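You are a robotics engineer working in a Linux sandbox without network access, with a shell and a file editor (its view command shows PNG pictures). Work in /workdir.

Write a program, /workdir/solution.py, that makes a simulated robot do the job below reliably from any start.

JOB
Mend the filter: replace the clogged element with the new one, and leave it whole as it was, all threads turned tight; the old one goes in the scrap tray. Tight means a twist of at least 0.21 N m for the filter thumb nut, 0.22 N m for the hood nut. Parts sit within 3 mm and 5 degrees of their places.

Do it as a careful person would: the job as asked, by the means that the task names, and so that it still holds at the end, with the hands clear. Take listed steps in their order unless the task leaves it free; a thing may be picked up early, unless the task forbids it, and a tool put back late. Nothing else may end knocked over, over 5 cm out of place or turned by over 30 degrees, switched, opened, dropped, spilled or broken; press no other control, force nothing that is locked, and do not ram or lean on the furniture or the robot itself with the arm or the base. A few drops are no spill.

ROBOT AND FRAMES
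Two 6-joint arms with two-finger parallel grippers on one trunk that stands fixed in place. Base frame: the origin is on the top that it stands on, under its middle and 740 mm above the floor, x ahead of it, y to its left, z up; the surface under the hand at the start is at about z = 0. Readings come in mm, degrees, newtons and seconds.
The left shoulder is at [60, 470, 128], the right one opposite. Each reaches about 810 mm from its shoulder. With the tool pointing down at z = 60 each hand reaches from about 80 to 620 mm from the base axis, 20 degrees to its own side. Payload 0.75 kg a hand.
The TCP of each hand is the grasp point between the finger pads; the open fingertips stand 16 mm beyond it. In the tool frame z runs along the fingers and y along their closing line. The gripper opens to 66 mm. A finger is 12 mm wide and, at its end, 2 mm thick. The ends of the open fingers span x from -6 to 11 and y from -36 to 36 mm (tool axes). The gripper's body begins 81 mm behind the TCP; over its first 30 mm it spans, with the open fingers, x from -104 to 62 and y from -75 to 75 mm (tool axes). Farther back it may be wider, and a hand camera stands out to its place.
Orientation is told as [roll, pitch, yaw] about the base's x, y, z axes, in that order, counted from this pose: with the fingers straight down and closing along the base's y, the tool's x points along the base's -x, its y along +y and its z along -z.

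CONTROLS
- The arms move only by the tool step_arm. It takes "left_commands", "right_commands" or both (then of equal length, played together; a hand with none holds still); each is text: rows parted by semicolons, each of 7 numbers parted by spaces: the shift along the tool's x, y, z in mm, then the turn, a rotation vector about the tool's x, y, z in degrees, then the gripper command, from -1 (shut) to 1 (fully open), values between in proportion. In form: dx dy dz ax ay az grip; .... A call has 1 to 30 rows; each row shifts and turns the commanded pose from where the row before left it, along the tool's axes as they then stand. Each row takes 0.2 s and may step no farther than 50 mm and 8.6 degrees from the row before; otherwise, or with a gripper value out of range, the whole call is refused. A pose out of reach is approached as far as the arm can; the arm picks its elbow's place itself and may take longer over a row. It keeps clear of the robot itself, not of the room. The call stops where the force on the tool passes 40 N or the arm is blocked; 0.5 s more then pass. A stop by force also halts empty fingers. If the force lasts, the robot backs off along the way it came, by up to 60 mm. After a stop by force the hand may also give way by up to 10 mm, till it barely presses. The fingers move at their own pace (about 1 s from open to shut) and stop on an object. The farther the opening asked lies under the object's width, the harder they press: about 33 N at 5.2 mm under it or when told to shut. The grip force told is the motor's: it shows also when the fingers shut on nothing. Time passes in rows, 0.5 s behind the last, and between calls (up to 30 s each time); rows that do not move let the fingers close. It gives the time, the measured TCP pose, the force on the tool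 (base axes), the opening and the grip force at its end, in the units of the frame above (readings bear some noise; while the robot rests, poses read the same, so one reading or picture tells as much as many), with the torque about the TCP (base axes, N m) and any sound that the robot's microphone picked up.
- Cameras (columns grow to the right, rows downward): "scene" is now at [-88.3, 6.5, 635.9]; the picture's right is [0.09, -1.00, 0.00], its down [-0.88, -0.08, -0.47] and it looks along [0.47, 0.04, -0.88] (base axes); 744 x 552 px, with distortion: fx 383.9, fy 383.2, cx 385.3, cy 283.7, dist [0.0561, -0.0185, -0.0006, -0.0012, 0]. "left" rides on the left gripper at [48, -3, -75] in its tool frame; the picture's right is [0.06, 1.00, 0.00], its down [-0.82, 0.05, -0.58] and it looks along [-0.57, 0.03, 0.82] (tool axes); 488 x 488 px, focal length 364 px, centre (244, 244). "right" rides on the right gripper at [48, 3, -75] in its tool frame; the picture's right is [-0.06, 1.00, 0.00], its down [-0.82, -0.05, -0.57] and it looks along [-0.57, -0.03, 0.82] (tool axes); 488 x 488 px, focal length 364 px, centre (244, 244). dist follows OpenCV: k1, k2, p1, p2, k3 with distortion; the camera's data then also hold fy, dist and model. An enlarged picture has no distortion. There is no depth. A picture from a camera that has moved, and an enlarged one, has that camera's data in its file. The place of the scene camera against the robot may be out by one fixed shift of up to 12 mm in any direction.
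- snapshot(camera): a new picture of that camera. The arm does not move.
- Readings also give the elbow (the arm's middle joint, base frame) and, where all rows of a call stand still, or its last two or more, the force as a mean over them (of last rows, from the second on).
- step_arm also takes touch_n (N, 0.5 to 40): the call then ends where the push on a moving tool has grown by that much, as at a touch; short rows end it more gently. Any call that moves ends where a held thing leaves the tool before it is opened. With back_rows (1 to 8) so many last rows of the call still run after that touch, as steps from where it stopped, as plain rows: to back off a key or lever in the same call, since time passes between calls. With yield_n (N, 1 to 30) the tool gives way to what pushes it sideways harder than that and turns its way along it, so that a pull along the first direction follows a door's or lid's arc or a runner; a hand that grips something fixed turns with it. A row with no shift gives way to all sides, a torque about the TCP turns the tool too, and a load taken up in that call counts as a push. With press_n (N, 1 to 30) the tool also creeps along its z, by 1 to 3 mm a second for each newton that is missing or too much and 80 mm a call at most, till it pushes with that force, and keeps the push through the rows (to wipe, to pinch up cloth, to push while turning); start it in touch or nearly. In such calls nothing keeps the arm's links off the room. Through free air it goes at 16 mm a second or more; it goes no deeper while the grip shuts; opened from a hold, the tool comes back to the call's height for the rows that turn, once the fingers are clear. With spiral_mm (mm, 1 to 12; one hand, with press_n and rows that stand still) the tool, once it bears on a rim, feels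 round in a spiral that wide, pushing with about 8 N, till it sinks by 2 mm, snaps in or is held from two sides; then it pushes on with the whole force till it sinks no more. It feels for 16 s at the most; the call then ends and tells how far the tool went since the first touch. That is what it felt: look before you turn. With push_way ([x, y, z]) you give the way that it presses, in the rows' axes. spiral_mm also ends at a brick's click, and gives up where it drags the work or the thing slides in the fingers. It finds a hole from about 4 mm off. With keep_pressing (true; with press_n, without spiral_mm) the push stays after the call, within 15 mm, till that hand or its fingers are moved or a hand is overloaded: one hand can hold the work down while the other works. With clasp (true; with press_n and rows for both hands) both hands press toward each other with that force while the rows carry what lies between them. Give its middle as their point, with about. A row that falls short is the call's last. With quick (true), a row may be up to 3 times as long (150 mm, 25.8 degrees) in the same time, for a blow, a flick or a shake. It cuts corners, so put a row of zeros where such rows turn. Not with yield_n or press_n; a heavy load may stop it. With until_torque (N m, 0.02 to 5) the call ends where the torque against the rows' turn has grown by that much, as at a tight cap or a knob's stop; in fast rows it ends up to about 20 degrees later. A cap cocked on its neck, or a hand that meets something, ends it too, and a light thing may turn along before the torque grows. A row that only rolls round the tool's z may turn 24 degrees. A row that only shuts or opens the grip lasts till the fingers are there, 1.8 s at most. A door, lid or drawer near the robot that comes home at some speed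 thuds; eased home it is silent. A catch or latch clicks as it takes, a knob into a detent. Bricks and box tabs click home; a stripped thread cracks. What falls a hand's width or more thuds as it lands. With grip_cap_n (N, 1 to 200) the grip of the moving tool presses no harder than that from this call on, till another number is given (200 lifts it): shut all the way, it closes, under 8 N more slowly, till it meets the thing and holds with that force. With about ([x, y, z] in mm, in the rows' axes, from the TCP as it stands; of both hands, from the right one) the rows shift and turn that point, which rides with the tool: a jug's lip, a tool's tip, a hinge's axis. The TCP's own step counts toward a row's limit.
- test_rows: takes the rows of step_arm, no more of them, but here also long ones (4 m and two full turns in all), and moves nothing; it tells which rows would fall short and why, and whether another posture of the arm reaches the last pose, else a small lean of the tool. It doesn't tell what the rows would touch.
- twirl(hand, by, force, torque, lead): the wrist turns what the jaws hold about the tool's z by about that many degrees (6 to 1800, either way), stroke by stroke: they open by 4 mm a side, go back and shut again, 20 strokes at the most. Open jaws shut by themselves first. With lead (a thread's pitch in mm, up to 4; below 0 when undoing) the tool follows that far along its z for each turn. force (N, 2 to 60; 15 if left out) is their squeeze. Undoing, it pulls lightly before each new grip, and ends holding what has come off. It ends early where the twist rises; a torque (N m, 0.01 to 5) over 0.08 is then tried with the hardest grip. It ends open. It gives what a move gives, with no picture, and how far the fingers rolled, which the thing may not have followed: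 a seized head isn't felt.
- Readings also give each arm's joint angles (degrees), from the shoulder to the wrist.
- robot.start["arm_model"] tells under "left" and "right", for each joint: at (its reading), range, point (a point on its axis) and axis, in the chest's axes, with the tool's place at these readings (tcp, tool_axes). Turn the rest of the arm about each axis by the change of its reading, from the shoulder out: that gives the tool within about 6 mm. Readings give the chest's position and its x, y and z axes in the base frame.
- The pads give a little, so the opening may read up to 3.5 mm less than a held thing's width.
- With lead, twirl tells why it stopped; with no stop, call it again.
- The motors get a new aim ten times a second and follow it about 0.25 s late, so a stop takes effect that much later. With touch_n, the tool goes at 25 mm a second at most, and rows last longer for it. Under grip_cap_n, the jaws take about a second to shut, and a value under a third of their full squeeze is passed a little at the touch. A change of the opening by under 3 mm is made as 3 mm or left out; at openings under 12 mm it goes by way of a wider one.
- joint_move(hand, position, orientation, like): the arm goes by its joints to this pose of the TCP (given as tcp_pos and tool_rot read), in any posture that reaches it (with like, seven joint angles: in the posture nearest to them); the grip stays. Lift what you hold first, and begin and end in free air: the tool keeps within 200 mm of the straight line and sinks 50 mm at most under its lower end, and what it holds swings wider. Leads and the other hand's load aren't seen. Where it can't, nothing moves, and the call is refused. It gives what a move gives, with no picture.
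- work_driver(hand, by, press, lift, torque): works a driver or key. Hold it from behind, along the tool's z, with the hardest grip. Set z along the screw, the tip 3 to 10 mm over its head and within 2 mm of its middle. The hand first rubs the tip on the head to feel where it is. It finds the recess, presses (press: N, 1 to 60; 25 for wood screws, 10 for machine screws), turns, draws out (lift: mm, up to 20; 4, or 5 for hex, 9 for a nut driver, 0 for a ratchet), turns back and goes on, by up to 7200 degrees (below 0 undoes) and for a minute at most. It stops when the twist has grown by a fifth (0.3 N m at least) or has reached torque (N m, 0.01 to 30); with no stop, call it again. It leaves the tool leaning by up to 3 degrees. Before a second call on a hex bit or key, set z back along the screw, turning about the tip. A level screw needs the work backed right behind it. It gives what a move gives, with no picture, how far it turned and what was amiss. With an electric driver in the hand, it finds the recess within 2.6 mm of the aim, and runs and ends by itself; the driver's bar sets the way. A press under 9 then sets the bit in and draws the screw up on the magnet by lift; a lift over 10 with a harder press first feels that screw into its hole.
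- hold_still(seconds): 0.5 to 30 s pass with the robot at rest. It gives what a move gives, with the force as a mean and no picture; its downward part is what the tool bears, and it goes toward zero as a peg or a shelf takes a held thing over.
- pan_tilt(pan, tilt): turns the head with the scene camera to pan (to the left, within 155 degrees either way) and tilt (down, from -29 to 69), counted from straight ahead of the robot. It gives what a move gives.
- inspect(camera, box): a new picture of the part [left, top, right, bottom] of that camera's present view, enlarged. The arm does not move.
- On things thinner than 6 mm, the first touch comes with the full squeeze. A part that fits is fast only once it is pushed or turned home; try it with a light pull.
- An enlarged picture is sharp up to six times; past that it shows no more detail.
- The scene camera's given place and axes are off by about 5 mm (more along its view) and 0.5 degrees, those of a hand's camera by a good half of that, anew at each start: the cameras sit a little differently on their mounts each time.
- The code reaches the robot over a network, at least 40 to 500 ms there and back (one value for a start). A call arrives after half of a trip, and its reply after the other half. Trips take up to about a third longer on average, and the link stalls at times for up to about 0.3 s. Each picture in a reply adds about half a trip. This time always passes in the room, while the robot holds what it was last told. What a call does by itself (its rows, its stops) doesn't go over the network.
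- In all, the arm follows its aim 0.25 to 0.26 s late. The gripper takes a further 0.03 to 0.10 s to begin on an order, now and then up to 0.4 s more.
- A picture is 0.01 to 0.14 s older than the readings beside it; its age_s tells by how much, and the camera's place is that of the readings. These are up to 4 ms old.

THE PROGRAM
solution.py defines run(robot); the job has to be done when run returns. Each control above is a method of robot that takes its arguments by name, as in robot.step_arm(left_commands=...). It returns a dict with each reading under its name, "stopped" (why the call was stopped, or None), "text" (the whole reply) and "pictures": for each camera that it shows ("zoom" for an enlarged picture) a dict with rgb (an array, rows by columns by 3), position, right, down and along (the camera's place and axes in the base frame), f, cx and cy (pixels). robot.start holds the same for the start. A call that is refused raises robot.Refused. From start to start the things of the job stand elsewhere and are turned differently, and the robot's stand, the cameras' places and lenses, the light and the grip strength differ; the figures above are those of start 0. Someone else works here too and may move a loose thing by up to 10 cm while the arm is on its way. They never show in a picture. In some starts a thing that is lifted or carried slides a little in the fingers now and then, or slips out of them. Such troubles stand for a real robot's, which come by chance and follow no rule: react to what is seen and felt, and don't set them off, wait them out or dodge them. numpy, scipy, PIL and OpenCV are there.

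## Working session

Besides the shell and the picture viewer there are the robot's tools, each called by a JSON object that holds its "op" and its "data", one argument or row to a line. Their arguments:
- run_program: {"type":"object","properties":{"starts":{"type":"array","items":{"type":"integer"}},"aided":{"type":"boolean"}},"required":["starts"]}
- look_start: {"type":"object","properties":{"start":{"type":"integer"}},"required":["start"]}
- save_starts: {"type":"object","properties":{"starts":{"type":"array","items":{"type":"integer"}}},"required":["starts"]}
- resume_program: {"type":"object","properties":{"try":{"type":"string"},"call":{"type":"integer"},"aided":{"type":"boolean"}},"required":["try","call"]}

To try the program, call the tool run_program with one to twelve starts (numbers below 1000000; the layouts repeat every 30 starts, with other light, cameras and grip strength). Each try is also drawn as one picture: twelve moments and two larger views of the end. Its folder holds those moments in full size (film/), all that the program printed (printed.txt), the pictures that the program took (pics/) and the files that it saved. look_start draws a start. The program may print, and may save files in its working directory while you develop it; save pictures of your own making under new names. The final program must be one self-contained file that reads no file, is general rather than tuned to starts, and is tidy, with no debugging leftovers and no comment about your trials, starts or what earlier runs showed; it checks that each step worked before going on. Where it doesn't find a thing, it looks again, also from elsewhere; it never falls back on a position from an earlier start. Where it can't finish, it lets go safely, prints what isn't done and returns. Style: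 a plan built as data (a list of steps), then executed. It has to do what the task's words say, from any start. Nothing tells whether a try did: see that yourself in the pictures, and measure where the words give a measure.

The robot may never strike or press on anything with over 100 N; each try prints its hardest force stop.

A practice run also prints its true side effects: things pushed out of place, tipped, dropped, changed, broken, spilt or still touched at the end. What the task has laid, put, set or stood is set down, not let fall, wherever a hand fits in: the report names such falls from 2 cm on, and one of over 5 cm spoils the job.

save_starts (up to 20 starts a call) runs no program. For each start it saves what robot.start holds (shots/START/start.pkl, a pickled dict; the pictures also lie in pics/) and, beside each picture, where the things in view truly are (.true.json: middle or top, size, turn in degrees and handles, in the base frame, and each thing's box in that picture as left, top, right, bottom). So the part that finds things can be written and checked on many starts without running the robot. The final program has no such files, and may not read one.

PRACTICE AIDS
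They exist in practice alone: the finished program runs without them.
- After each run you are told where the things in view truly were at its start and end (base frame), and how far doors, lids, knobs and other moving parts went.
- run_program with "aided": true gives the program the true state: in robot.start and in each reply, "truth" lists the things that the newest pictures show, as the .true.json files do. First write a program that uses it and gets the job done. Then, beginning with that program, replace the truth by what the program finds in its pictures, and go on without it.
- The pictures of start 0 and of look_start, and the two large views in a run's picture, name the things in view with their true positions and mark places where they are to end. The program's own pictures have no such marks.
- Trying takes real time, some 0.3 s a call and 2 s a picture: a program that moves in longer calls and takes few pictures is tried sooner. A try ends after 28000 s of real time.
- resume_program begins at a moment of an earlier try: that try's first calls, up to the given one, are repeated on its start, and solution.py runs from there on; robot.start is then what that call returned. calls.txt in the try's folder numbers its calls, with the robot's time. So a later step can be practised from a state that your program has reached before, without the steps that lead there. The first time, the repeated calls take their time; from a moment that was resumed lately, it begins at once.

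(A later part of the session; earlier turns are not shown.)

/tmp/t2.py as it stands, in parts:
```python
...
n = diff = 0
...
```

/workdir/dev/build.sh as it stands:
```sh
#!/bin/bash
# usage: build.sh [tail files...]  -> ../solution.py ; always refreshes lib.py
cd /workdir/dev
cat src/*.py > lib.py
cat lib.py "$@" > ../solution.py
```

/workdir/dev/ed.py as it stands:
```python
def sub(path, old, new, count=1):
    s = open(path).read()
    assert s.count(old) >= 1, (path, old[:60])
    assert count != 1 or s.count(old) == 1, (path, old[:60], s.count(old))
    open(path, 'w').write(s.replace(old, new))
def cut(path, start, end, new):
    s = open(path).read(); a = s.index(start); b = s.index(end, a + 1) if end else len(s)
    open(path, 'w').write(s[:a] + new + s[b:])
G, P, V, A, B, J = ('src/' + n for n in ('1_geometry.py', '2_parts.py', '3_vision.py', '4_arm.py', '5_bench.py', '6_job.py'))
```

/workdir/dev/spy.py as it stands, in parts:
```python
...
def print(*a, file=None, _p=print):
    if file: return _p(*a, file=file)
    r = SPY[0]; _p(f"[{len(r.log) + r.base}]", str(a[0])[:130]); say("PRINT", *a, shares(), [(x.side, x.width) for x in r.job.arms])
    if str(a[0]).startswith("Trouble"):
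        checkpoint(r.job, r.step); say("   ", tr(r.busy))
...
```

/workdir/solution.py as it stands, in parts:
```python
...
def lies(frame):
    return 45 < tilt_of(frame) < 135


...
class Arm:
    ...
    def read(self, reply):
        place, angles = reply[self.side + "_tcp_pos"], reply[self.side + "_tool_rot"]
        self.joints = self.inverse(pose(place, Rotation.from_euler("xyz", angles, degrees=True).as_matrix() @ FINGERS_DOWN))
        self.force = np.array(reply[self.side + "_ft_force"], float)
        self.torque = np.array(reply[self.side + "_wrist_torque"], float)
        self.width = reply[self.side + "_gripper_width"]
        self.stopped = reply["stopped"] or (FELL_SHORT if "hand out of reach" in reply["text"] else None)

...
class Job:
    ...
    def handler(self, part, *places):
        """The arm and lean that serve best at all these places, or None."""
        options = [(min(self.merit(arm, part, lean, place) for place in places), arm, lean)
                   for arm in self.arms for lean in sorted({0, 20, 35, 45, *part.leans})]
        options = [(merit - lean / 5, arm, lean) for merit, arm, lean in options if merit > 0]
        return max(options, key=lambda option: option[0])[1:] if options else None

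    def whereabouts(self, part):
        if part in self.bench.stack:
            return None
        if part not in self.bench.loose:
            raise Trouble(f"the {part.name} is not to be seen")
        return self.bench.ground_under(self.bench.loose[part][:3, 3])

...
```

```bash
cd /workdir/dev; ./build.sh; for f in ../runs/04[567]_*/log.txt; do echo "# $f"; grep -v "on table\|survey\|  tray" $f | cut -c1-170 | head -16; done
```

```text
# ../runs/045_start141/log.txt
[435] == put_on new element t 811.8
[439]   part [0.79] [ 123.2 -329.3    0.3]  old true [148.0, -297.0] z0.0 tilt 0 yaw -41.0
[443]   part [0.77] [ 122.7 -329.2    0.9]  old true [148.0, -297.0] z0.0 tilt 0 yaw -41.0
[445] PRINT Trouble: the right arm was stopped (a row fell short). [] [('right', 65.3), ('left', 66.0)]
[445]     old true [148.0, -297.0] z0.0 tilt 0 yaw -41.0
[474]   part [0.88] [ 123.5 -328.1    0. ]  old true [148.0, -297.0] z0.0 tilt 0 yaw -41.0
[478]   part [0.81] [ 123.2 -327.9   -0. ]  old true [148.0, -297.0] z0.0 tilt 0 yaw -41.0
[481]   grasp right w 48.8 miss [ 1.4 -0.4  0.1]
[485]   load [0.77] lean 0 slid [ 0.1  0.  -0.5] [-0.1  0.2  0. ] w 48.8 at [ 121.2 -326.4   21.1] old true [148.0, -297.0] z0.0 tilt 0 yaw -41.0
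[489]   load [0.78] lean 0 slid [ 0.2  0.  -0.5] [-0.2  0.3  0. ] w 48.8 at [  79.9 -207.9   55.1] old true [148.0, -297.0] z0.0 tilt 0 yaw -41.0
[494]   feel True F [ 0.2 -2.  26.3] tw -0.04 load [  80.  -210.4    0.6]
[498]   part [0.82] [  80.4 -209.8    1.2]  old true [148.0, -297.0] z0.0 tilt 0 yaw -41.0
[502]   part [0.86] [  77.9 -210.4    1.1]  old true [148.0, -297.0] z0.0 tilt 0 yaw -41.0
[506]   part [0.77] [  77.7 -210.1    1.6]  old true [148.0, -297.0] z0.0 tilt 0 yaw -41.0
[510]   grasp right w 47.3 miss [-0.1  0.1  0.1]
[513]   load [0.81] lean 28 slid [ 0.6  0.1 -0.6] [-0.2 -0.6 -0. ] w 47.3 at [  77.8 -207.5   24. ] old true [148.0, -297.0] z0.0 tilt 0 yaw -41.0
# ../runs/046_start135/log.txt
[332]   on rod? clogged element [0.14] None old true [270.0, -100.0] z28.0 tilt 0 yaw -90.0
[362] == scrap clogged element t 695.8
[365]   part [0.79] [208.7 129.6   1.4]  old true [270.0, -100.0] z28.0 tilt 0 yaw -90.0
[369]   part [0.8] [208.6 129.2   1.6]  old true [270.0, -100.0] z28.0 tilt 0 yaw -90.0
[374]   grasp left w 48.3 miss [ 0.3 -0.4  1. ]
[377]   load [0.85] lean 0 slid [ 0.4  0.  -0.9] [-0.3 -0.7 -0. ] w 48.3 at [206.8 129.6  21.2] old true [270.0, -100.0] z28.0 tilt 0 yaw -90.0
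[381]   load [0.83] lean 0 slid [ 0.3  0.  -0.8] [-0.2 -0.7 -0. ] w 48.3 at [231.7 128.3  56.7] old true [270.0, -100.0] z28.0 tilt 0 yaw -90.0
[383]   shows_tray True 0.62 3464 0
[390]   feel True F [ 0.1 -3.6 21.1] tw -0.04 load [232.2 130.    1. ]
[394]   part [0.85] [231.4 128.8   1.4]  old true [270.0, -100.0] z28.0 tilt 0 yaw -90.0
[395] PRINT The filter is mended. [] [('right', 23.9), ('left', 66.1)]
# ../runs/047_start134/log.txt
[280]   on rod? charcoal cartridge [0.95] 82.0 true [270.0, -100.0] z82.0 tilt 0 yaw -89.0
[293] == set_aside charcoal cartridge t 563.6
[298]   cal right 0.78 [ 0.1 -0.   0.3] [ 1.  -0.   0.2 -0.6  1.7  2.2 20.8 -8.   0.8]
[298]   top charcoal cartridge [0.86] z 82.0 true [270.0, -100.0] z82.0 tilt 0 yaw -89.0
[301]   grasp right w 44.8 miss [-0.2 -0.8  0.3]
[304]   load [0.88] lean 0 slid [-0.4 -0.  -1.3] [ 0.1 -0.3  0. ] w 44.8 at [ 279.2 -106.9  174.6] true [270.0, -100.0] z174.0 tilt 1 yaw -89.0
[308]   load [0.92] lean 0 slid [-0.4 -0.  -1.3] [ 0.2 -0.3  0. ] w 44.8 at [ 319.9 -345.2   53. ] true [309.0, -339.0] z53.0 tilt 0 yaw -122.0
[314]   feel True F [-1.9  0.6 25.5] tw 0.09 load [ 319.6 -344.    -0.3]
[318]   part [0.95] [ 319.5 -344.    -0.2]  true [308.0, -338.0] z0.0 tilt 0 yaw -122.0
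[319] PRINT The filter is mended. [] [('right', 65.7), ('left', 66.1)]
```

```bash
cd /workdir/dev; python3 - <<'EOF'
from ed import *
sub(J, '''            if part not in bench.dropped or lies(bench.loose[part]) or not self.handler(part, self.whereabouts(part)):
                return
''', '''            return
''')
EOF
./build.sh; python3 - <<'EOF'
import ast, re, collections
s = open('/workdir/solution.py').read(); t = ast.parse(s)
names = collections.Counter(re.findall(r'[A-Za-z_][A-Za-z_0-9]*', s))
defs = [n.name for n in ast.walk(t) if isinstance(n, (ast.FunctionDef, ast.ClassDef))]
defs += [x.id for n in t.body if isinstance(n, ast.Assign) for g in n.targets for x in ast.walk(g) if isinstance(x, ast.Name)]
defs += [a.asname or a.name for n in t.body if isinstance(n, (ast.Import, ast.ImportFrom)) for a in n.names]
defs += [n.attr for n in ast.walk(t) if isinstance(n, ast.Attribute) and isinstance(n.ctx, ast.Store)]
print('used once:', sorted({d for d in defs if names[d] < 2}))
for f in ast.walk(t):
    if isinstance(f, ast.FunctionDef):
        st = {n.id for n in ast.walk(f) if isinstance(n, ast.Name) and isinstance(n.ctx, ast.Store)} | {a.arg for a in f.args.args}
        ld = {n.id for n in ast.walk(f) if isinstance(n, ast.Name) and isinstance(n.ctx, ast.Load)}
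        if st - ld - {'_', 'self'}: print('unused in', f.name, st - ld - {'_', 'self'})
print('longest line', max(map(len, s.splitlines())), 'lines', len(s.splitlines()))
print(re.findall(r'.*\b(?:open|truth|pickle|debug|trial|TODO)\b.*', s))
print([i + 1 for i, l in enumerate(s.splitlines()) if l != l.rstrip()], s.count('\n\n\n\n'))
EOF
diff <(cat src_042/*.py) ../solution.py | grep -c '^[<>]'
```

```text
used once: ['run']
longest line 147 lines 1709
['        """Bring the open hand over the top part of the filter, and look."""']
[] 1
34
```

```bash
cd /workdir/dev && cat build.sh; ls src; python3 - <<'E'
import re
s=open('/workdir/solution.py').read()
for m in re.finditer(r'\n\n\n\n+',s):
    print(s[:m.start()].count('\n')+1, repr(s[m.start()-80:m.end()+80]))
E
```

```text
#!/bin/bash
# usage: build.sh [tail files...]  -> ../solution.py ; always refreshes lib.py
cd /workdir/dev
cat src/*.py > lib.py
cat lib.py "$@" > ../solution.py
1_geometry.py
2_parts.py
3_vision.py
4_arm.py
5_bench.py
6_job.py
850 'sing[::-1] if length > 1.5 else [1.0])\n    return np.cumsum(steps) / steps.sum()\n\n\n\n# ---------------------------------------------------------------- the bench\n\nTA'
```

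```bash
cd /workdir && sed -n 1,420p solution.py
```

```text
"""Mend the mist filter: take it apart, swap the clogged element for the new one, build it up again.

Lengths are in mm, angles in degrees, forces in N. Poses are 4 x 4 matrices; a part's frame lies
in the middle of its underside, with z along its axis.
"""
from dataclasses import dataclass
from functools import cached_property
from itertools import product

import cv2
import numpy as np
from numpy.linalg import inv, norm
from scipy.spatial import ConvexHull
from scipy.spatial.transform import Rotation


class Trouble(Exception):
    """A step did not work out."""


# ---------------------------------------------------------------- geometry

UP, STILL = np.array([0.0, 0.0, 1.0]), np.zeros(3)
FINGERS_DOWN = np.diag([-1.0, 1.0, -1.0])


def pose(place=(0, 0, 0), axes=np.eye(3)):
    matrix = np.eye(4)
    matrix[:3, :3], matrix[:3, 3] = axes, place
    return matrix


def standing(place, heading=0.0):
    return pose(place, spin(2, heading))


def drawn_off(frame, by):
    """The frame moved by so much: straight up if it stands, up and along its z if it lies."""
    way = UP + frame[:3, 2] * lies(frame)
    return shifted(frame, by * way / norm(way))


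def spin(axis, degrees):
    """Rotation matrix about axis 0, 1 or 2."""
    c, s = np.cos(np.radians(degrees)), np.sin(np.radians(degrees))
    i, j = (axis + 1) % 3, (axis + 2) % 3
    matrix = np.eye(3)
    matrix[i, i], matrix[i, j], matrix[j, i], matrix[j, j] = c, -s, s, c
    return matrix


def turned(vector):
    return Rotation.from_rotvec(vector, degrees=True).as_matrix()


def turn_of(axes):
    return Rotation.from_matrix(axes).as_rotvec(degrees=True)


def carried(frame, points):
    """Points given in a frame, told in that frame's parent."""
    return np.asarray(points, float) @ frame[:3, :3].T + frame[:3, 3]


def shifted(frame, by):
    return pose(frame[:3, 3] + by, frame[:3, :3])


def nudged(frame, change):
    """The frame shifted by change[:3] and turned about its origin by change[3:], in the parent's axes."""
    return pose(frame[:3, 3] + change[:3], turned(change[3:6]) @ frame[:3, :3])


def squared(frame, toward):
    """The frame spun about its own z till its y points as nearly as it can that way."""
    x = np.cross(toward, frame[:3, 2])
    x /= norm(x)
    return pose(frame[:3, 3], np.c_[x, np.cross(frame[:3, 2], x), frame[:3, 2]])


def tilt_of(frame):
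    return np.degrees(np.arccos(np.clip(frame[2, 2], -1, 1)))


def lies(frame):
    return 45 < tilt_of(frame) < 135


def levelled(frame):
    """The frame turned a little so that it stands on one end, or lies with its x pointing down."""
    return pose(frame[:3, 3], spin(2, bearing(frame[:, 1]) - 90) @ spin(1, 90 * round(tilt_of(frame) / 90)))


def bearing(vector):
    return np.degrees(np.arctan2(vector[1], vector[0]))


def tool_axes(heading, lean=0.0):
    """Fingers down, the camera looking toward the heading, the fingertips leaning that way too."""
    return spin(2, heading) @ spin(1, -lean) @ FINGERS_DOWN


def between(start, end, share):
    turn = turn_of(end[:3, :3] @ start[:3, :3].T)
    return nudged(start, share * np.r_[end[:3, 3] - start[:3, 3], turn])


# ---------------------------------------------------------------- the things of the job

TIP = 16.5                      # the fingertips' reach beyond the TCP
ROD_TOP = 157.0
ROD_SHOULDER = 116.6            # under it the rod is thicker
TRAY_FLOOR = 4.0


@dataclass(frozen=True)
class Shape:
    """A thing as a pile of round tiers (radius, from z, to z) and a convex block."""
    name: str
    tiers: tuple = ()
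    block: tuple = ()           # the block's corners
    rings: tuple = ()           # further round edges that it shows: (radius, z)
    lines: tuple = ()           # straight edges that it shows: (from, to)
    clear: tuple = ()           # tiers of clear plastic

    @cached_property
    def hull(self):
        """Points on its outside."""
        rim = np.array([spin(2, angle)[:, 0] for angle in range(0, 360, 30)])
        rims = [rim * radius + z * UP for radius, *ends in self.tiers + self.clear for z in ends]
        return np.vstack(rims + [np.reshape(self.block, (-1, 3))])

    @cached_property
    def faces(self):
        return ConvexHull(self.block).equations

    @property
    def height(self):
        return self.hull[:, 2].max()

    @property
    def middle(self):
        """The height round which its tiers show."""
        return np.mean(np.array(self.tiers)[:, 1:])

    @property
    def radius(self):
        return norm(self.hull[:, :2], axis=1).max()

    @property
    def tall(self):
        return self.height > 1.5 * self.radius

    @property
    def reversal(self):
        """The change of its frame that swaps its ends."""
        return pose(self.height * UP, spin(0, 180))

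    def gaps(self, points):
        """How far points, given in its own frame, lie outside it."""
        out, z = norm(points[:, :2], axis=1), points[:, 2]
        gaps = [(points @ self.faces[:, :3].T + self.faces[:, 3]).max(1)] if self.block else []
        for radius, foot, top in self.tiers + self.clear:
            beyond = np.stack([out - radius, np.maximum(foot - z, z - top)])
            gaps.append(norm(np.maximum(beyond, 0), axis=0) + np.minimum(beyond.max(0), 0))
        return np.min(gaps, 0)


@dataclass(frozen=True)
class Part(Shape):
    """A part of the filter, and how it is handled."""
    seat: float = 0.0           # height of its underside in the whole filter
    width: float = 0.0          # where the fingers take it
    tips: float = 0.0           # height of the fingertips then, over its underside
    leans: tuple = (0,)         # of the hand that puts it on or takes it off
    narrows: float = ROD_TOP    # down to this height it has plenty of room on the rod
    weight: float = 0.3
    warm: bool = False          # whether it is yellow or brown
    pitch: float = 0.0          # a nut's thread
    tight: float = 0.0          # and the twist that it needs, in N m

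    def grip(self, lean):
        """The tool's pose in the part's frame."""
        axes = tool_axes(0, lean)
        toward_corner = min(lean / 9, 5.5) if self.tips < 10 or lean > 45 else 0
        return pose(self.tips * UP - axes @ [(0.7 if self.pitch else 2) + toward_corner, 0, TIP], axes)


def rectangle(x, y, z):
    return ((x, y, z), (-x, y, z), (-x, -y, z), (x, -y, z))


def outline(corners):
    return tuple(zip(corners, corners[1:] + corners[:1]))


BASE = Shape("filter base", ((40, 6, 20), (32.1, 20, 28), (11.7, 28, 34.7), (4, 34.7, ROD_SHOULDER), (2.9, ROD_SHOULDER, 156)),
             block=rectangle(50, 65, 0) + rectangle(50, 65, 10), lines=outline(rectangle(49.8, 65, 6)))
TRAY = Shape("scrap tray", block=rectangle(70, 55, 0) + rectangle(70, 55, 30))
LEAFLET = Shape("leaflet", block=tuple((x, y, z) for x, z in ((0, 0), (153, 265), (193, 0)) for y in (-210, 210)))
POLE = Shape("camera pole", ((48, 0, 12),), block=rectangle(32, 32, 0) + tuple((x - 140, y, z) for x, y, z in rectangle(32, 32, 600)))
PLINTH = Shape("foot of an arm", ((105, 0, 25), (75, 25, 150)))

ELEMENT = dict(tiers=((25, 0.4, 3), (24.4, 3, 41.4), (25, 41.4, 44.5)), rings=((12.65, 44.2),),
               seat=28, width=50, tips=34, leans=(28, 35, 42), narrows=40)
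OLD_ELEMENT = Part("clogged element", warm=True, **ELEMENT)
NEW_ELEMENT = Part("new element", **ELEMENT)
BAFFLE = Part("baffle disc", ((27, 0.4, 8.5),), rings=((4.6, 8.3),), seat=73, width=54, tips=2.5, warm=True)
CHARCOAL = Part("charcoal cartridge", ((23, 0.4, 19.6),), rings=((4.6, 19.3),), seat=82, width=46, tips=6)
CLAMP = Part("clamp disc", ((19.8, 0.2, 8.8),), rings=((4.7, 8.4),), seat=102, width=40, tips=2.5)
THUMB_NUT = Part("filter thumb nut", ((9, 0, 3.8), (13.8, 3.8, 13.6)), rings=((5.2, 0), (5.2, 13.6)),
                 seat=111, width=28, tips=4, warm=True, pitch=1.25, tight=0.21)
HOOD = Part("filter hood", ((37.5, 110.5, 115), (13.9, 115, 130)), rings=((4.3, 130),), clear=((37.5, 0, 110.5),),
            seat=20, width=28, tips=118.5, leans=(20, 28), narrows=51, weight=1.0)
HOOD_NUT = Part("hood nut", ((9, 0, 7), (17.6, 7, 18.2), (16, 18.2, 20)), rings=((3.2, 0),),
                seat=150, width=36, tips=6, pitch=1.0, tight=0.22)
AS_FOUND = (OLD_ELEMENT, BAFFLE, CHARCOAL, CLAMP, THUMB_NUT, HOOD, HOOD_NUT)


# ---------------------------------------------------------------- seeing

SURE, PLAIN = 0.45, 0.65        # shares of a thing's edges that a picture bears out


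class View:
    """A picture with its camera. The mask tells which pixels show the room, not the fingers."""

    def __init__(self, picture, frame=None):
        self.picture, self.rgb = picture, np.asarray(picture["rgb"], np.float32)
        self.frame = camera_frame(picture) if frame is None else frame
        self.focal = np.array([picture["f"], picture.get("fy", picture["f"])], float)
        self.centre = np.array([picture["cx"], picture["cy"]], float) - 0.5
        self.distortion = np.array(picture.get("dist", np.zeros(5)), float)
        self.smooth = cv2.GaussianBlur(self.rgb, (0, 0), 0.7)
        self.mask = np.zeros(self.rgb.shape[:2], np.uint8)
        self.mask[3:-3, 3:-3] = 1
        self.slopes = {}

    def project(self, points, frame=None):
        frame = self.frame if frame is None else frame
        local = (points - frame[:3, 3]) @ frame[:3, :3]
        flat = local[..., :2] / np.maximum(local[..., 2:], 1.0)
        if self.distortion.any():
            square = np.minimum((flat ** 2).sum(-1, keepdims=True), 3.0)
            flat = flat * (1 + square * (self.distortion[0] + square * self.distortion[1]))
        return flat * self.focal + self.centre

    def ground(self, pixels, height=0.0):
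        """The points at this height that the pixels show."""
        matrix = np.array([[self.focal[0], 0, self.centre[0]], [0, self.focal[1], self.centre[1]], [0, 0, 1]])
        flat = cv2.undistortPoints(np.reshape(pixels, (-1, 1, 2)).astype(float), matrix, self.distortion)[:, 0]
        rays = np.c_[flat, np.ones(len(flat))] @ self.frame[:3, :3].T
        return self.frame[:3, 3] + rays * (height - self.frame[2, 3]) / np.minimum(rays[:, 2:], -0.05)

    def across(self, points, tangents):
        """Pixels of edge points, and the unit vectors across the edge there."""
        pixels = self.project(points)
        along = self.project(points + 0.1 * tangents) - pixels
        along /= norm(along, axis=-1, keepdims=True) + 1e-12
        return pixels, np.stack([-along[..., 1], along[..., 0]], -1)

    def cells(self, pixels):
        rows, columns = self.mask.shape
        whole = np.rint(pixels).astype(int)
        return np.clip(whole[..., 1], 0, rows - 1), np.clip(whole[..., 0], 0, columns - 1)

    def shows(self, pixels):
        return self.mask[self.cells(pixels)] > 0

    def scale_at(self, point):
        """Pixels a millimetre."""
        return self.focal[0] / max((point - self.frame[:3, 3]) @ self.frame[:3, 2], 20.0)

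    def slope(self, blur):
        """Per pixel: strength of the edge times (cos, sin) of twice its normal's angle."""
        if blur not in self.slopes:
            image = cv2.GaussianBlur(np.log(self.rgb + 25), (0, 0), blur)
            dx, dy = (cv2.Sobel(image, -1, *order) * blur / 8 for order in ((1, 0), (0, 1)))
            field = np.stack([(dx * dx - dy * dy).mean(2), 2 * (dx * dy).mean(2)], -1)
            size = norm(field, axis=2, keepdims=True) + 1e-12
            self.slopes[blur] = field / size * np.minimum(np.sqrt(size) / 0.05, 1) * self.mask[..., None]
        return self.slopes[blur]

    def nearest_edges(self, pixels, normals, reach):
        """How far along each normal the picture's edge lies, and whether there is one."""
        steps = np.arange(-np.ceil(reach) - 1, np.ceil(reach) + 1.1, 0.5)
        sideways = normals[:, ::-1] * [1, -1]
        profile = 0
        for aside in (-1.2, 0, 1.2):
            spots = ((pixels + aside * sideways)[:, None] + normals[:, None] * steps[:, None]).astype(np.float32)
            profile = profile + cv2.remap(self.smooth, spots, None, cv2.INTER_LINEAR, borderMode=cv2.BORDER_REPLICATE) / 3
        jump = norm(profile[:, 2:] - profile[:, :-2], axis=2)
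        before, here, after = jump[:, :-2], jump[:, 1:-1], jump[:, 2:]
        contrast = here / (profile[:, 2:-2].mean(2) + 25)
        merit = np.minimum(contrast, 0.2) * ((here >= before) & (here > after)) * np.exp(-(steps[2:-2] / reach) ** 2)
        best = np.arange(len(pixels)), merit.argmax(1)
        fine = (before - after)[best] / np.minimum((before + after - 2 * here)[best], -1e-6)
        return steps[2:-2][best[1]] + np.clip(fine, -1, 1) / 4, (merit[best] > 0) & (contrast[best] > 0.04)


def camera_frame(picture):
    left, _, right = np.linalg.svd(np.array([picture["right"], picture["down"], picture["along"]], float).T)
    return pose(picture["position"], left @ right)


def edge_points(shape, eye, gap):
    """Points on a shape's edges and outline as seen from the eye, about gap apart, and their tangents."""
    points, tangents = [], []
    lines, rings = list(shape.lines), list(shape.rings)
    for radius, foot, top in shape.tiers:
        rings += [(radius, foot), (radius, top)] if top - foot > 2 else [(radius, top)]
        if top - foot > 4:
            half = np.degrees(np.arccos(min(radius / max(norm(eye[:2]), 1e-6), 1.0)))
            for side in (-half, half):
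                rim = spin(2, bearing(eye) + side)[:, 0] * radius
                lines.append((rim + foot * UP, rim + top * UP))
    for radius, z in rings:
        angle = np.linspace(0, 2 * np.pi, max(int(2 * np.pi * radius / gap), 12), endpoint=False)
        points.append(np.stack([radius * np.cos(angle), radius * np.sin(angle), z + 0 * angle], 1))
        tangents.append(np.stack([-np.sin(angle), np.cos(angle), 0 * angle], 1))
    for start, end in lines:
        way = np.subtract(end, start)
        shares = np.linspace(0, 1, max(int(norm(way) / gap), 2) + 2)[1:-1, None]
        points.append(start + shares * way)
        tangents.append(np.tile(way / norm(way), (len(shares), 1)))
    return np.vstack(points), np.vstack(tangents)


def hidden(points, eye, things):
    """Which points lie behind or within one of the things, each a (shape, frame)."""
    covered = np.zeros(len(points), bool)
    for shape, frame in things:
        back = inv(frame)
        start = carried(back, eye)
        rays = carried(back, points) - start + 1e-9
        square, dot = (rays[:, :2] ** 2).sum(1), rays[:, :2] @ start[:2]
        for radius, foot, top in shape.tiers:
            root = dot ** 2 - square * (start[:2] @ start[:2] - (radius - 0.3) ** 2)
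            half = np.sqrt(np.maximum(root, 0))
            ends = (np.array([[foot - 0.01], [top - 0.2]]) - start[2]) / rays[:, 2]
            enter = np.maximum(np.maximum((-dot - half) / square, ends.min(0)), 0)
            leave = np.minimum(np.minimum((-dot + half) / square, ends.max(0)), 1)
            covered |= (root > 0) & (enter < leave - 0.002)
    return covered


def visible_edges(view, things, others=(), gap=2.5):
    """The edge points of the things that neither they nor the others hide, with their tangents."""
    eye = view.frame[:3, 3]
    points, tangents = [], []
    for shape, frame in things:
        own, along = edge_points(shape, carried(inv(frame), eye), gap)
        points.append(carried(frame, own))
        tangents.append(along @ frame[:3, :3].T)
    points, tangents = np.vstack(points), np.vstack(tangents)
    seen = ~hidden(points, eye, list(things) + list(others))
    return points[seen], tangents[seen]


def best_shift(view, points, tangents, shifts, grid):
    """Of the shifts, which lie grid apart, the one that lays the edges best on the picture's."""
    middle = shifts.mean(0)
    if not len(points):
        return middle
    _, normals = view.across(points + middle, tangents)
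    doubled = np.stack([normals[:, 0] ** 2 - normals[:, 1] ** 2, 2 * normals[:, 0] * normals[:, 1]], -1)
    blur = max(round(0.6 * grid * view.scale_at(points.mean(0) + middle) * 2) / 2, 1.0)
    cells = view.cells(view.project(points + shifts[:, None]))
    counted = np.maximum(view.mask[cells].sum(1), 0.6 * len(points))
    scores = (view.slope(blur)[cells] * doubled).sum((1, 2)) / counted
    return shifts[scores.argmax()]


def lattice(reach, grid):
    """Shifts up to reach = (x, y, z) either way."""
    steps = [np.arange(-(r // grid), r // grid + 1) * grid for r in reach]
    return np.stack(np.meshgrid(*steps), -1).reshape(-1, 3).astype(float)


@dataclass
class Match:
    """Edge points of a model and the lines in a picture on which they were found."""
    view: View
    points: np.ndarray
    spots: np.ndarray
    normals: np.ndarray
    sought: int

    def misses(self, move=np.eye(4), camera=None):
        return ((self.view.project(carried(move, self.points), camera) - self.spots) * self.normals).sum(1)

    def share(self, move=np.eye(4), camera=None):
        """How many of the edge points sought lie on an edge of the picture."""
        slack = max(0.25 * self.view.scale_at(self.points.mean(0)), 0.9) if len(self.points) else 0
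        return np.sum(np.abs(self.misses(move, camera)) < slack) / max(self.sought, 40)


def match_edges(view, points, tangents, reach):
    pixels, normals = view.across(points, tangents)
    shown = view.shows(pixels)
    if not shown.any():
        return Match(view, points[:0], pixels[:0], normals[:0], 0)
    points, pixels, normals = points[shown], pixels[shown], normals[shown]
    off, found = view.nearest_edges(pixels, normals, reach)
    return Match(view, points[found], (pixels + normals * off[:, None])[found], normals[found], len(points))


def solve(misses, start, doubt, noise, expected=0.0):
    """Robust fit of values to misses, in pixels, which count less beyond noise.

    The values are expected with the covariance `doubt`. Gives them and their new covariance.
    """
    values, known = np.array(start, float), inv(doubt)
    for _ in range(4):
        now = misses(values)
        slopes = np.stack([(misses(values + step) - now) * 1e3 for step in np.eye(len(values)) * 1e-3], 1)
        weights = 1 / (1 + (now / noise) ** 2) / (3 * noise) ** 2
        doubt = inv(slopes.T * weights @ slopes + known)
        values -= doubt @ (slopes.T * weights @ now + known @ (values - expected))
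    return values, doubt
```

```bash
cd /workdir/dev && tail -c 120 src/4_arm.py | cat -A | tail -5; head -c 100 src/5_bench.py | cat -A | head -5; python3 - <<'E'
s=open('/workdir/dev/src/4_arm.py').read().rstrip('\n')+'\n'
t=open('/workdir/dev/src/5_bench.py').read().lstrip('\n')
open('/workdir/dev/src/4_arm.py','w').write(s)
open('/workdir/dev/src/5_bench.py','w').write('\n\n'+t)
E
./build.sh; python3 - <<'E'
import re
s=open('/workdir/solution.py').read()
print(len(re.findall(r'\n\n\n\n+',s)), s.count('\n'))
compile(s,'solution.py','exec')
E
sed -n 420,850p /workdir/solution.py
```

```text
ace)$
    steps = np.array(rising + rising[::-1] if length > 1.5 else [1.0])$
    return np.cumsum(steps) / steps.sum()$
$
$
$
# ---------------------------------------------------------------- the bench$
$
TABLE_MIDDLE, TABLE_R0 1708
    return values, doubt


def spread(*sizes):
    """Covariance of independent values of these likely sizes."""
    return np.diag(np.square(np.hstack(sizes)))


def guesses(doubt, count):
    """No change, and then changes of the sizes that the doubt allows."""
    return np.random.default_rng(0).multivariate_normal(np.zeros(len(doubt)), doubt, count) * (np.arange(count) > 0)[:, None]


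def locate(view, things, reach, leeway, others=(), grid=1.5):
    """Search within reach = (x, y, z) of where the things are thought to be, and fit them as one, within the leeway.

    Gives the move and the share of their edges that the picture bears out.
    """
    shape, frame = things[0]
    pivot = pose(carried(frame, UP * shape.height / 2))

    def move(change):
        return nudged(pivot, change) @ inv(pivot)

    def edges(change, gap):
        return visible_edges(view, [(shape, move(change) @ frame) for shape, frame in things], others, gap)

    best = np.eye(4), 0.0
    for change in guesses(spread(leeway), 8):
        change[:3] += best_shift(view, *edges(change, 3.5), lattice(reach, grid), grid)
        expected = np.r_[change[:3] * np.sign(reach), STILL]
        for near in (4, 3, 2, 1.5, 1.5):
            match, undo = match_edges(view, *edges(change, 2.5), near), inv(move(change))
            change, _ = solve(lambda x: match.misses(move(x) @ undo), change, spread(leeway), near / 4, expected)
        best = max(best, (move(change), match.share(move(change) @ undo)), key=lambda result: result[1])
        if best[1] > 0.85:
            break
    return best


def locate_loose(view, shape, frame, reach, grid=1.5):
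    """Find a thing that stands or lies on the ground near this frame. Gives its frame and its share."""
    move, share = locate(view, [(shape, frame)], (reach, reach, 0), (3, 3, 2.5, 0.5, 0.5, 8 if lies(frame) else 0.01), grid=grid)
    return levelled(move @ frame), share


def finger_corners(width, side):
    """In the tool frame: the tip's far and near inner corners, its near outer one, and points up two edges."""
    corners = np.array([(-1.95, 0, 16.5), (7.65, 0.1, 16.5), (7.65, 1.95, 16.5), (12.7, 12.7, -8), (-22.5, 5.7, -40)])
    return (corners + [0, width / 2, 0]) * [1, side, 1]


def mask_fingers(view, tool, width):
    for side in (1, -1):
        far, near, outer, back, inner = finger_corners(width, side)
        outline = [far, near, outer, outer + 2.2 * (back - outer), (0, side * (width / 2 + 30), -55), far + 1.4 * (inner - far)]
        polygon = np.rint(view.project(carried(tool, outline))).astype(np.int32)
        cv2.fillPoly(view.mask, [polygon], 0)
        cv2.polylines(view.mask, [polygon], True, 0, 7)


def camera_on_tool(picture, given, width):
    """Where a hand camera truly sits on its tool, found from the fingers in its picture."""
    view, edges = View(picture, given), []
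    for side in (1, -1):
        far, near, outer, back, inner = finger_corners(width, side)
        edges += [(near, far), (outer, back), (far, inner)]
    points, tangents = edge_points(Shape("fingers", lines=tuple(edges)), UP, 1.2)
    start = np.r_[-best_shift(view, points, tangents, lattice((10, 10, 10), 1.0), 1.0), STILL]
    change = start
    for reach in (5, 3, 2, 1.5):
        view.frame = nudged(given, change)
        match = match_edges(view, points, tangents, reach)
        change, _ = solve(lambda x: match.misses(camera=nudged(given, x)), change, spread([3] * 3, [0.25] * 3), reach / 4)
    return nudged(given, change)


# ---------------------------------------------------------------- the arms

UPPER_ARM, FOREARM, HAND, ELBOW_CRANK = 305.85, 300.0, 199.7, 11.23
FLANGE = spin(1, 90)
LOWEST = np.array([-170, -95, 30, -170, 15, -168])          # joint angles that moves keep within
HIGHEST = np.array([170, 66, 170, 170, 122, 168])
STIFFNESS = np.array([1.3, 2.3, 3.2, 0.4, 1.3, 0.15])       # N m a degree
FINE = np.array([0.11, 0.11, 0.15, 0.28, 0.28, 1.0])        # degrees that move the tool by about 1 mm
FIRST_DOUBT = spread([0.9, 0.6, 0.6, 2.8, 1.6, 2.8], [12, 12, 5])
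FULL_OPENING = 66.0
GAIN = 0.8
LAG = 5.5                                                   # so far behind its command, the tool has met something
FELL_SHORT = "a row fell short"


class Arm:
    """One arm, moved in joint angles with its sag and friction made up for.

    A joint rests anywhere within a band round its command. `way` tells for each joint at which
    end of the band (-1 to 1) it is being pulled, and `aim` where the command is reckoned to stand.
    `errors`, six joint offsets and a shift, lead from the readings to the true pose.
    """

    def __init__(self, robot, side):
        self.robot, self.side = robot, side
        self.mirror = 1 if side == "right" else -1
        self.shoulder = np.array([60.0, -470.0 * self.mirror, 128.0])
        self.errors, self.doubt = np.zeros(9), FIRST_DOUBT
        self.way, self.slack = np.zeros(6), np.ones(6)
        self.opening = FULL_OPENING
        self.held, self.grip = None, pose()         # the part in the fingers, and the tool's pose in its frame
        self.lean, self.askew = 0, False            # how it was taken, and whether it has shifted too far since
        self.read(robot.start)
        self.given_mount = inv(self.forward(self.joints)) @ camera_frame(robot.start["pictures"][side])
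        self.mount = self.given_mount
        self.resync()

    # kinematics

    def links(self, joints):
        """Points on and directions of the six axes, and the tool's pose."""
        waist = spin(2, self.mirror * joints[0])
        elbow = self.shoulder + waist @ spin(1, joints[1] + ELBOW_CRANK)[:, 2] * UPPER_ARM
        forearm = waist @ spin(1, joints[1] + joints[2] - 90)
        wrist = elbow + forearm[:, 0] * FOREARM
        rolled = forearm @ spin(0, self.mirror * joints[3])
        hand = rolled @ spin(1, joints[4])
        tool = pose(wrist + hand[:, 0] * HAND, hand @ spin(0, self.mirror * joints[5]) @ FLANGE)
        axes = [self.mirror * UP, waist[:, 1], waist[:, 1], self.mirror * forearm[:, 0], rolled[:, 1], self.mirror * hand[:, 0]]
        return np.array([self.shoulder, self.shoulder, elbow, wrist, wrist, wrist]), np.array(axes), tool

    def forward(self, joints):
        return self.links(joints)[2]

    def inverse(self, tool):
        wrist = tool[:3, 3] - tool[:3, 2] * HAND - self.shoulder
        bend = np.arccos(np.clip((wrist @ wrist - UPPER_ARM ** 2 - FOREARM ** 2) / (2 * UPPER_ARM * FOREARM), -1, 1))
        slant = np.arctan2(norm(wrist[:2]), wrist[2]) - np.arctan2(FOREARM * np.sin(bend), UPPER_ARM + FOREARM * np.cos(bend))
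        bend, slant = np.degrees([bend, slant])
        rest = (spin(2, bearing(wrist)) @ spin(1, slant + bend - 90)).T @ tool[:3, :3] @ FLANGE.T
        return np.array([self.mirror * bearing(wrist), slant - ELBOW_CRANK, bend + ELBOW_CRANK,
                         self.mirror * bearing([-rest[2, 0], rest[1, 0]]), tilt_of(rest[::-1, ::-1]),
                         self.mirror * bearing([rest[0, 2], rest[0, 1]])])

    def tool_at(self, joints, errors=None):
        errors = self.errors if errors is None else errors
        return shifted(self.forward(joints + errors[:6]), errors[6:9])

    def joints_for(self, tool):
        return self.inverse(shifted(tool, -self.errors[6:])) - self.errors[:6]

    def spare(self, tool):
        """By about how far the pose lies within the arm's reach."""
        joints = self.joints_for(tool)
        return np.min(np.minimum(joints - LOWEST, HIGHEST - joints) * [6, 6, 1.1, 3.5, 3.5, 3.5])

    def reaches(self, tool):
        return self.spare(tool) > 0

    def check_reach(self, tool):
        if self.spare(tool) < -6:
            raise Trouble(f"the {self.side} arm does not reach")

    def heading_to(self, place):
        return bearing(np.asarray(place)[:2] - self.shoulder[:2])

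    def aimed_at(self, target, distance, heading, lean):
        """The tool's pose from which its camera looks at the target."""
        camera = pose(axes=tool_axes(heading, lean)) @ self.mount
        return pose(target - carried(camera, distance * UP), tool_axes(heading, lean))

    @property
    def tool(self):
        return self.tool_at(self.joints)

    @property
    def load(self):
        """The frame of the held part."""
        return self.tool @ inv(self.grip)

    @property
    def upside_down(self):
        """Whether the held part has its underside toward the wrist."""
        return self.grip[2, 2] > 0

    def grips(self, part):
        return self.opening == 0 and -5 < self.width - part.width < 2

    @property
    def twist(self):
        """The torque against a clockwise turn of the hand."""
        return -self.torque @ self.tool[:3, 2]

    # sag and friction

    def give(self, joints, force):
        """How far the command has to lead each joint for the tool to push with this force."""
        points, axes, tool = self.links(joints)
        return np.cross(axes, tool[:3, 3] - points) @ force / 1000 / STIFFNESS

    def band(self, joints):
        """The middle and the half width of each joint's band."""
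        points, _, tool = self.links(joints)
        out = [norm(p[:2] - self.shoulder[:2]) / 1000 for p in (points[2], points[3], tool[:3, 3])]
        moment = 8.8 * out[0] * np.sign(joints[1] + ELBOW_CRANK) + 8.8 * out[1] + 2.6 * out[2]
        middle = np.array([0, -0.19 * moment, -0.4, 0, 0, 0]) + self.give(joints, (self.held.weight if self.held else 0) * UP)
        return middle, self.slack * [0.23, 0.58 + 0.08 * moment, 0.46, 0.2, 0.25, 0.2]

    def lead(self, joints, way):
        middle, half = self.band(joints)
        return middle + way * half

    def strain(self):
        """How far the command stands from the middle of each band, by the motors' torques in free air."""
        points, axes, _ = self.links(self.joints)
        torques = np.r_[np.cross(axes[:3], points[3] - points[:3]) @ self.force / 1000, axes[3:] @ self.torque]
        return ([0, 0.8, 0, 0, 0, 0] - torques) / STIFFNESS

    def resync(self):
        """Work out the standing command anew, after the robot has changed it."""
        self.way = np.clip(self.strain() / self.band(self.joints)[1], -1, 1)
        self.aim = self.joints + self.lead(self.joints, 0) + self.strain()

    def learn(self, moving):
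        """Correct the reckoning in free air. Joints that have just been moving rest at the end of their band."""
        middle, half = self.band(self.joints)
        error = self.joints + middle + self.strain() - self.aim
        self.aim = self.aim + error * (0.3 if np.abs(error).max() < 2 else 1)
        self.slack = np.clip(self.slack * (1 + 0.08 * moving * (self.strain() * self.way / half - 1)), 0.5, 1.6)

    # talking to the robot

    def read(self, reply):
        place, angles = reply[self.side + "_tcp_pos"], reply[self.side + "_tool_rot"]
        self.joints = self.inverse(pose(place, Rotation.from_euler("xyz", angles, degrees=True).as_matrix() @ FINGERS_DOWN))
        self.force = np.array(reply[self.side + "_ft_force"], float)
        self.torque = np.array(reply[self.side + "_wrist_torque"], float)
        self.width = reply[self.side + "_gripper_width"]
        self.stopped = reply["stopped"] or (FELL_SHORT if "hand out of reach" in reply["text"] else None)

    def play(self, rows, **options):
        """Run rows of (shift, turn, opening). Tells whether they all ran."""
        for first in range(0, len(rows), 30):
            text = "; ".join(" ".join(f"{v:.4f}" for v in (*shift, *turn, 2 * opening / FULL_OPENING - 1))
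                             for shift, turn, opening in rows[first:first + 30])
            self.read(self.robot.step_arm(**{self.side + "_commands": text}, **options))
            if self.stopped:
                self.resync()
                return False
        return True

    def rows_to(self, aims):
        """Rows that take the command through these joint angles."""
        rows, last = [], self.forward(self.aim)
        for self.aim in aims:
            start, end = last, self.forward(self.aim)
            step = inv(start) @ end
            count = int(max(norm(step[:3, 3]) / 48, norm(turn_of(step[:3, :3])) / 8.4)) + 1
            for k in range(count):
                here = between(start, end, (k + 1) / count)
                step, last = inv(last) @ here, here
                rows.append((step[:3, 3], turn_of(step[:3, :3]), self.opening))
        return rows

    def rows_to_relax(self):
        """Rows that put the command in the middle of the bands, where the arm neither pushes nor creeps."""
        self.way = np.zeros(6)
        return self.rows_to([self.joints + self.lead(self.joints, self.way)])

    def rows_to_grip(self, opening):
        self.opening = float(np.clip(opening, 0, FULL_OPENING))
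        return [(STILL, STILL, self.opening)] * 3

    def rows_to_roll(self, degrees, pace=23.0):
        """Rows that turn the hand about its own axis, clockwise as seen from the wrist."""
        count = int(abs(degrees) / pace) + 1
        self.aim = self.aim + np.eye(6)[5] * self.mirror * degrees
        return [(STILL, UP * degrees / count, self.opening)] * count

    def wait(self, seconds):
        self.read(self.robot.hold_still(seconds=seconds))
        self.resync()

    def relax(self):
        self.play(self.rows_to_relax())

    def shut(self):
        self.play(self.rows_to_grip(0))

    def release(self, opening=FULL_OPENING, roll=0.0):
        rows = self.rows_to_relax() + self.rows_to_grip(self.opening)[:2] + self.rows_to_grip(opening)
        self.play(rows + (self.rows_to_roll(roll) if roll else []))

    def follow(self, path, **options):
        """Lead the joints through the path, taking up their slack first. Tells whether all rows ran."""
        aims, last = [], self.joints
        for k, joints in enumerate(path):
            ahead = path[min(k + 2, len(path) - 1)] - last
            self.way = np.where(np.abs(ahead) > 0.3 * FINE, np.sign(ahead), self.way)
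            if k == 0:
                aims.append(last + self.lead(last, 0.8 * self.way))
            aims.append(joints + self.lead(joints, self.way))
            last = joints
        return self.play(self.rows_to(aims), **options)

    def travel(self, path):
        """Follow the path through free air."""
        before = self.joints
        if not self.follow(path):
            raise Trouble(f"the {self.side} arm was stopped ({self.stopped})")
        self.learn((self.joints - before) * self.way > 0.5)

    def sweep(self, corners, pace):
        """Joint angles along the way by the joints through these poses, about pace a row at most."""
        path, last = [], self.joints
        for joints in map(self.joints_for, corners):
            length = np.abs((joints - last) * [8, 8, 8, 5, 5, 4]).max()
            if length > 1:
                path += [last + (joints - last) * share for share in eased(length, pace)]
            last = joints
        return path or [last]

    def line(self, goal, pace):
        """Joint angles along the straight way to the goal, pace a row at most, eased at both ends."""
        start = self.tool
        length = max(norm(goal[:3, 3] - start[:3, 3]), 2 * norm(turn_of(goal[:3, :3] @ start[:3, :3].T)))
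        return [self.joints_for(between(start, goal, share)) for share in eased(length, pace)]

    def miss(self, goal):
        """The shift and the turn that lead from the tool to the goal."""
        tool = self.tool
        return np.r_[goal[:3, 3] - tool[:3, 3], turn_of(goal[:3, :3] @ tool[:3, :3].T)]

    def close_in(self, goal, within=(0.7, 1.2)):
        """Creep up on a near goal, to within so much (sideways, up or down).

        The shoulder has by far the most slack, so the other joints make up for its small misses.
        A joint that turns round takes up less than its slack, so as not to overshoot.
        """
        unit = np.array([within[0], within[0], within[1], within[0], within[0], 3.0])
        for _ in range(8):
            before, miss = self.joints, self.miss(goal) / unit
            if np.abs(miss).max() < 1:
                break
            points, axes, tool = self.links(before + self.errors[:6])
            effect = np.c_[np.radians(np.cross(axes, tool[:3, 3] - points)), axes].T / unit[:, None]
            steps = [np.linalg.lstsq(effect * used, miss, rcond=None)[0] for used in ([1, 0, 1, 1, 1, 1], [1] * 6)]
            step = steps[int(np.abs(miss - effect @ steps[0]).max() > 0.7)]
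            step[norm(effect, axis=0) * np.abs(step) < 0.3] = 0
            turning = (step != 0) & (np.sign(step) != self.way)
            self.way = np.where(turning, np.sign(step), self.way)
            if not self.play(self.rows_to([GAIN * step + np.where(turning, before + self.lead(before, 0.8 * self.way), self.aim)])):
                raise Trouble(f"the {self.side} arm was stopped ({self.stopped})")
            self.learn((self.joints - before) * self.way > 0.4 * FINE)

    def go(self, goal, pace=8.0, within=(0.7, 1.2)):
        """Go straight to the goal through free air."""
        self.check_reach(goal)
        if np.abs(self.miss(goal)).max() > 4:
            self.travel(self.line(goal, pace))
        self.close_in(goal, within)

    def settle(self, goal, pace):
        """Go to the goal and make sure that the arm doesn't creep on."""
        for _ in range(3):
            self.go(goal, pace)
            self.relax()
            if np.abs(self.miss(goal)[:3]).max() < 1.8:
                return

    def feel(self, goal, pace=5.0, start=None, push=0.0):
        """Go toward the goal by short steps till something holds the tool back. Tells whether it does.

        A stretched arm lags at the lightest touch; with a push it goes on till it presses that much harder.
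        """
        start = self.tool if start is None else start
        length, gone, last = norm((goal - start)[:3, 3]), 0.0, self.joints
        way = (goal - start)[:3, 3] / length
        spring = (self.tool_at(last + self.give(last, push * way)) - self.tool)[:3, 3] @ way
        while gone < length:
            behind = gone - (self.tool - start)[:3, 3] @ way
            if behind > LAG + spring or behind > 2.5 and -self.force @ way > 22:
                return True
            gone = min(gone + np.clip(pace + spring - behind, 2, pace), length)
            joints = self.joints_for(between(start, goal, gone / length))
            self.way = np.where(np.abs(joints - last) > 0.2 * FINE, np.sign(joints - last), self.way)
            if not self.play(self.rows_to([q + self.lead(q, self.way) for q in ((last + joints) / 2, joints)])):
                return True
            last = joints
        return self.miss(goal)[:3] @ way > LAG

    def look(self):
        picture = self.robot.snapshot(camera=self.side)["pictures"][self.side]
        self.joints = self.inverse(camera_frame(picture) @ inv(self.given_mount))
        view = View(picture, self.tool @ self.mount)
        mask_fingers(view, self.tool, self.width)
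        return view

    def calibrate(self, view, things, others, reach, least):
        """Correct the arm's errors by a fresh picture of things whose place is known.

        Gives the share of their edges that the picture bears out; under `least` nothing changes.
        """
        def camera(x):
            return nudged(self.tool_at(self.joints, x) @ self.mount, x[9:])

        expected, doubt = np.r_[self.errors, np.zeros(6)], spread([0.05] * 6, [0.6] * 3, [0.3] * 3, [0.15] * 3)
        doubt[:9, :9] += self.doubt
        fits = []
        for values in expected + guesses(doubt, 2 * reach):
            view.frame = camera(values)
            values[6:9] -= best_shift(view, *visible_edges(view, things, others, 3.5), lattice((reach, reach, 0), 1.5), 1.5)
            for near in (8, 5, 3, 2, 1.5, 1.5):
                view.frame = camera(values)
                match = match_edges(view, *visible_edges(view, things, others), near)
                values, left = solve(lambda x: match.misses(camera=camera(x)), values, doubt, near / 4, expected)
            fits.append((match.share(camera=camera(values)), values, left))
            share, values, left = max(fits, key=lambda fit: fit[0])
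            if share > PLAIN and len(fits) > 3 + reach // 3:
                break
        if share >= least:
            self.errors, self.doubt = values[:9], left[:9, :9]
        view.frame = camera(values if share >= least else expected)
        return share


def eased(length, pace):
    """Shares of a way, one a row, starting and ending gently."""
    rising, step = [], min(1.5, pace)
    while 2 * sum(rising) < length:
        rising.append(step)
        step = min(2 * step, pace)
    steps = np.array(rising + rising[::-1] if length > 1.5 else [1.0])
    return np.cumsum(steps) / steps.sum()
```

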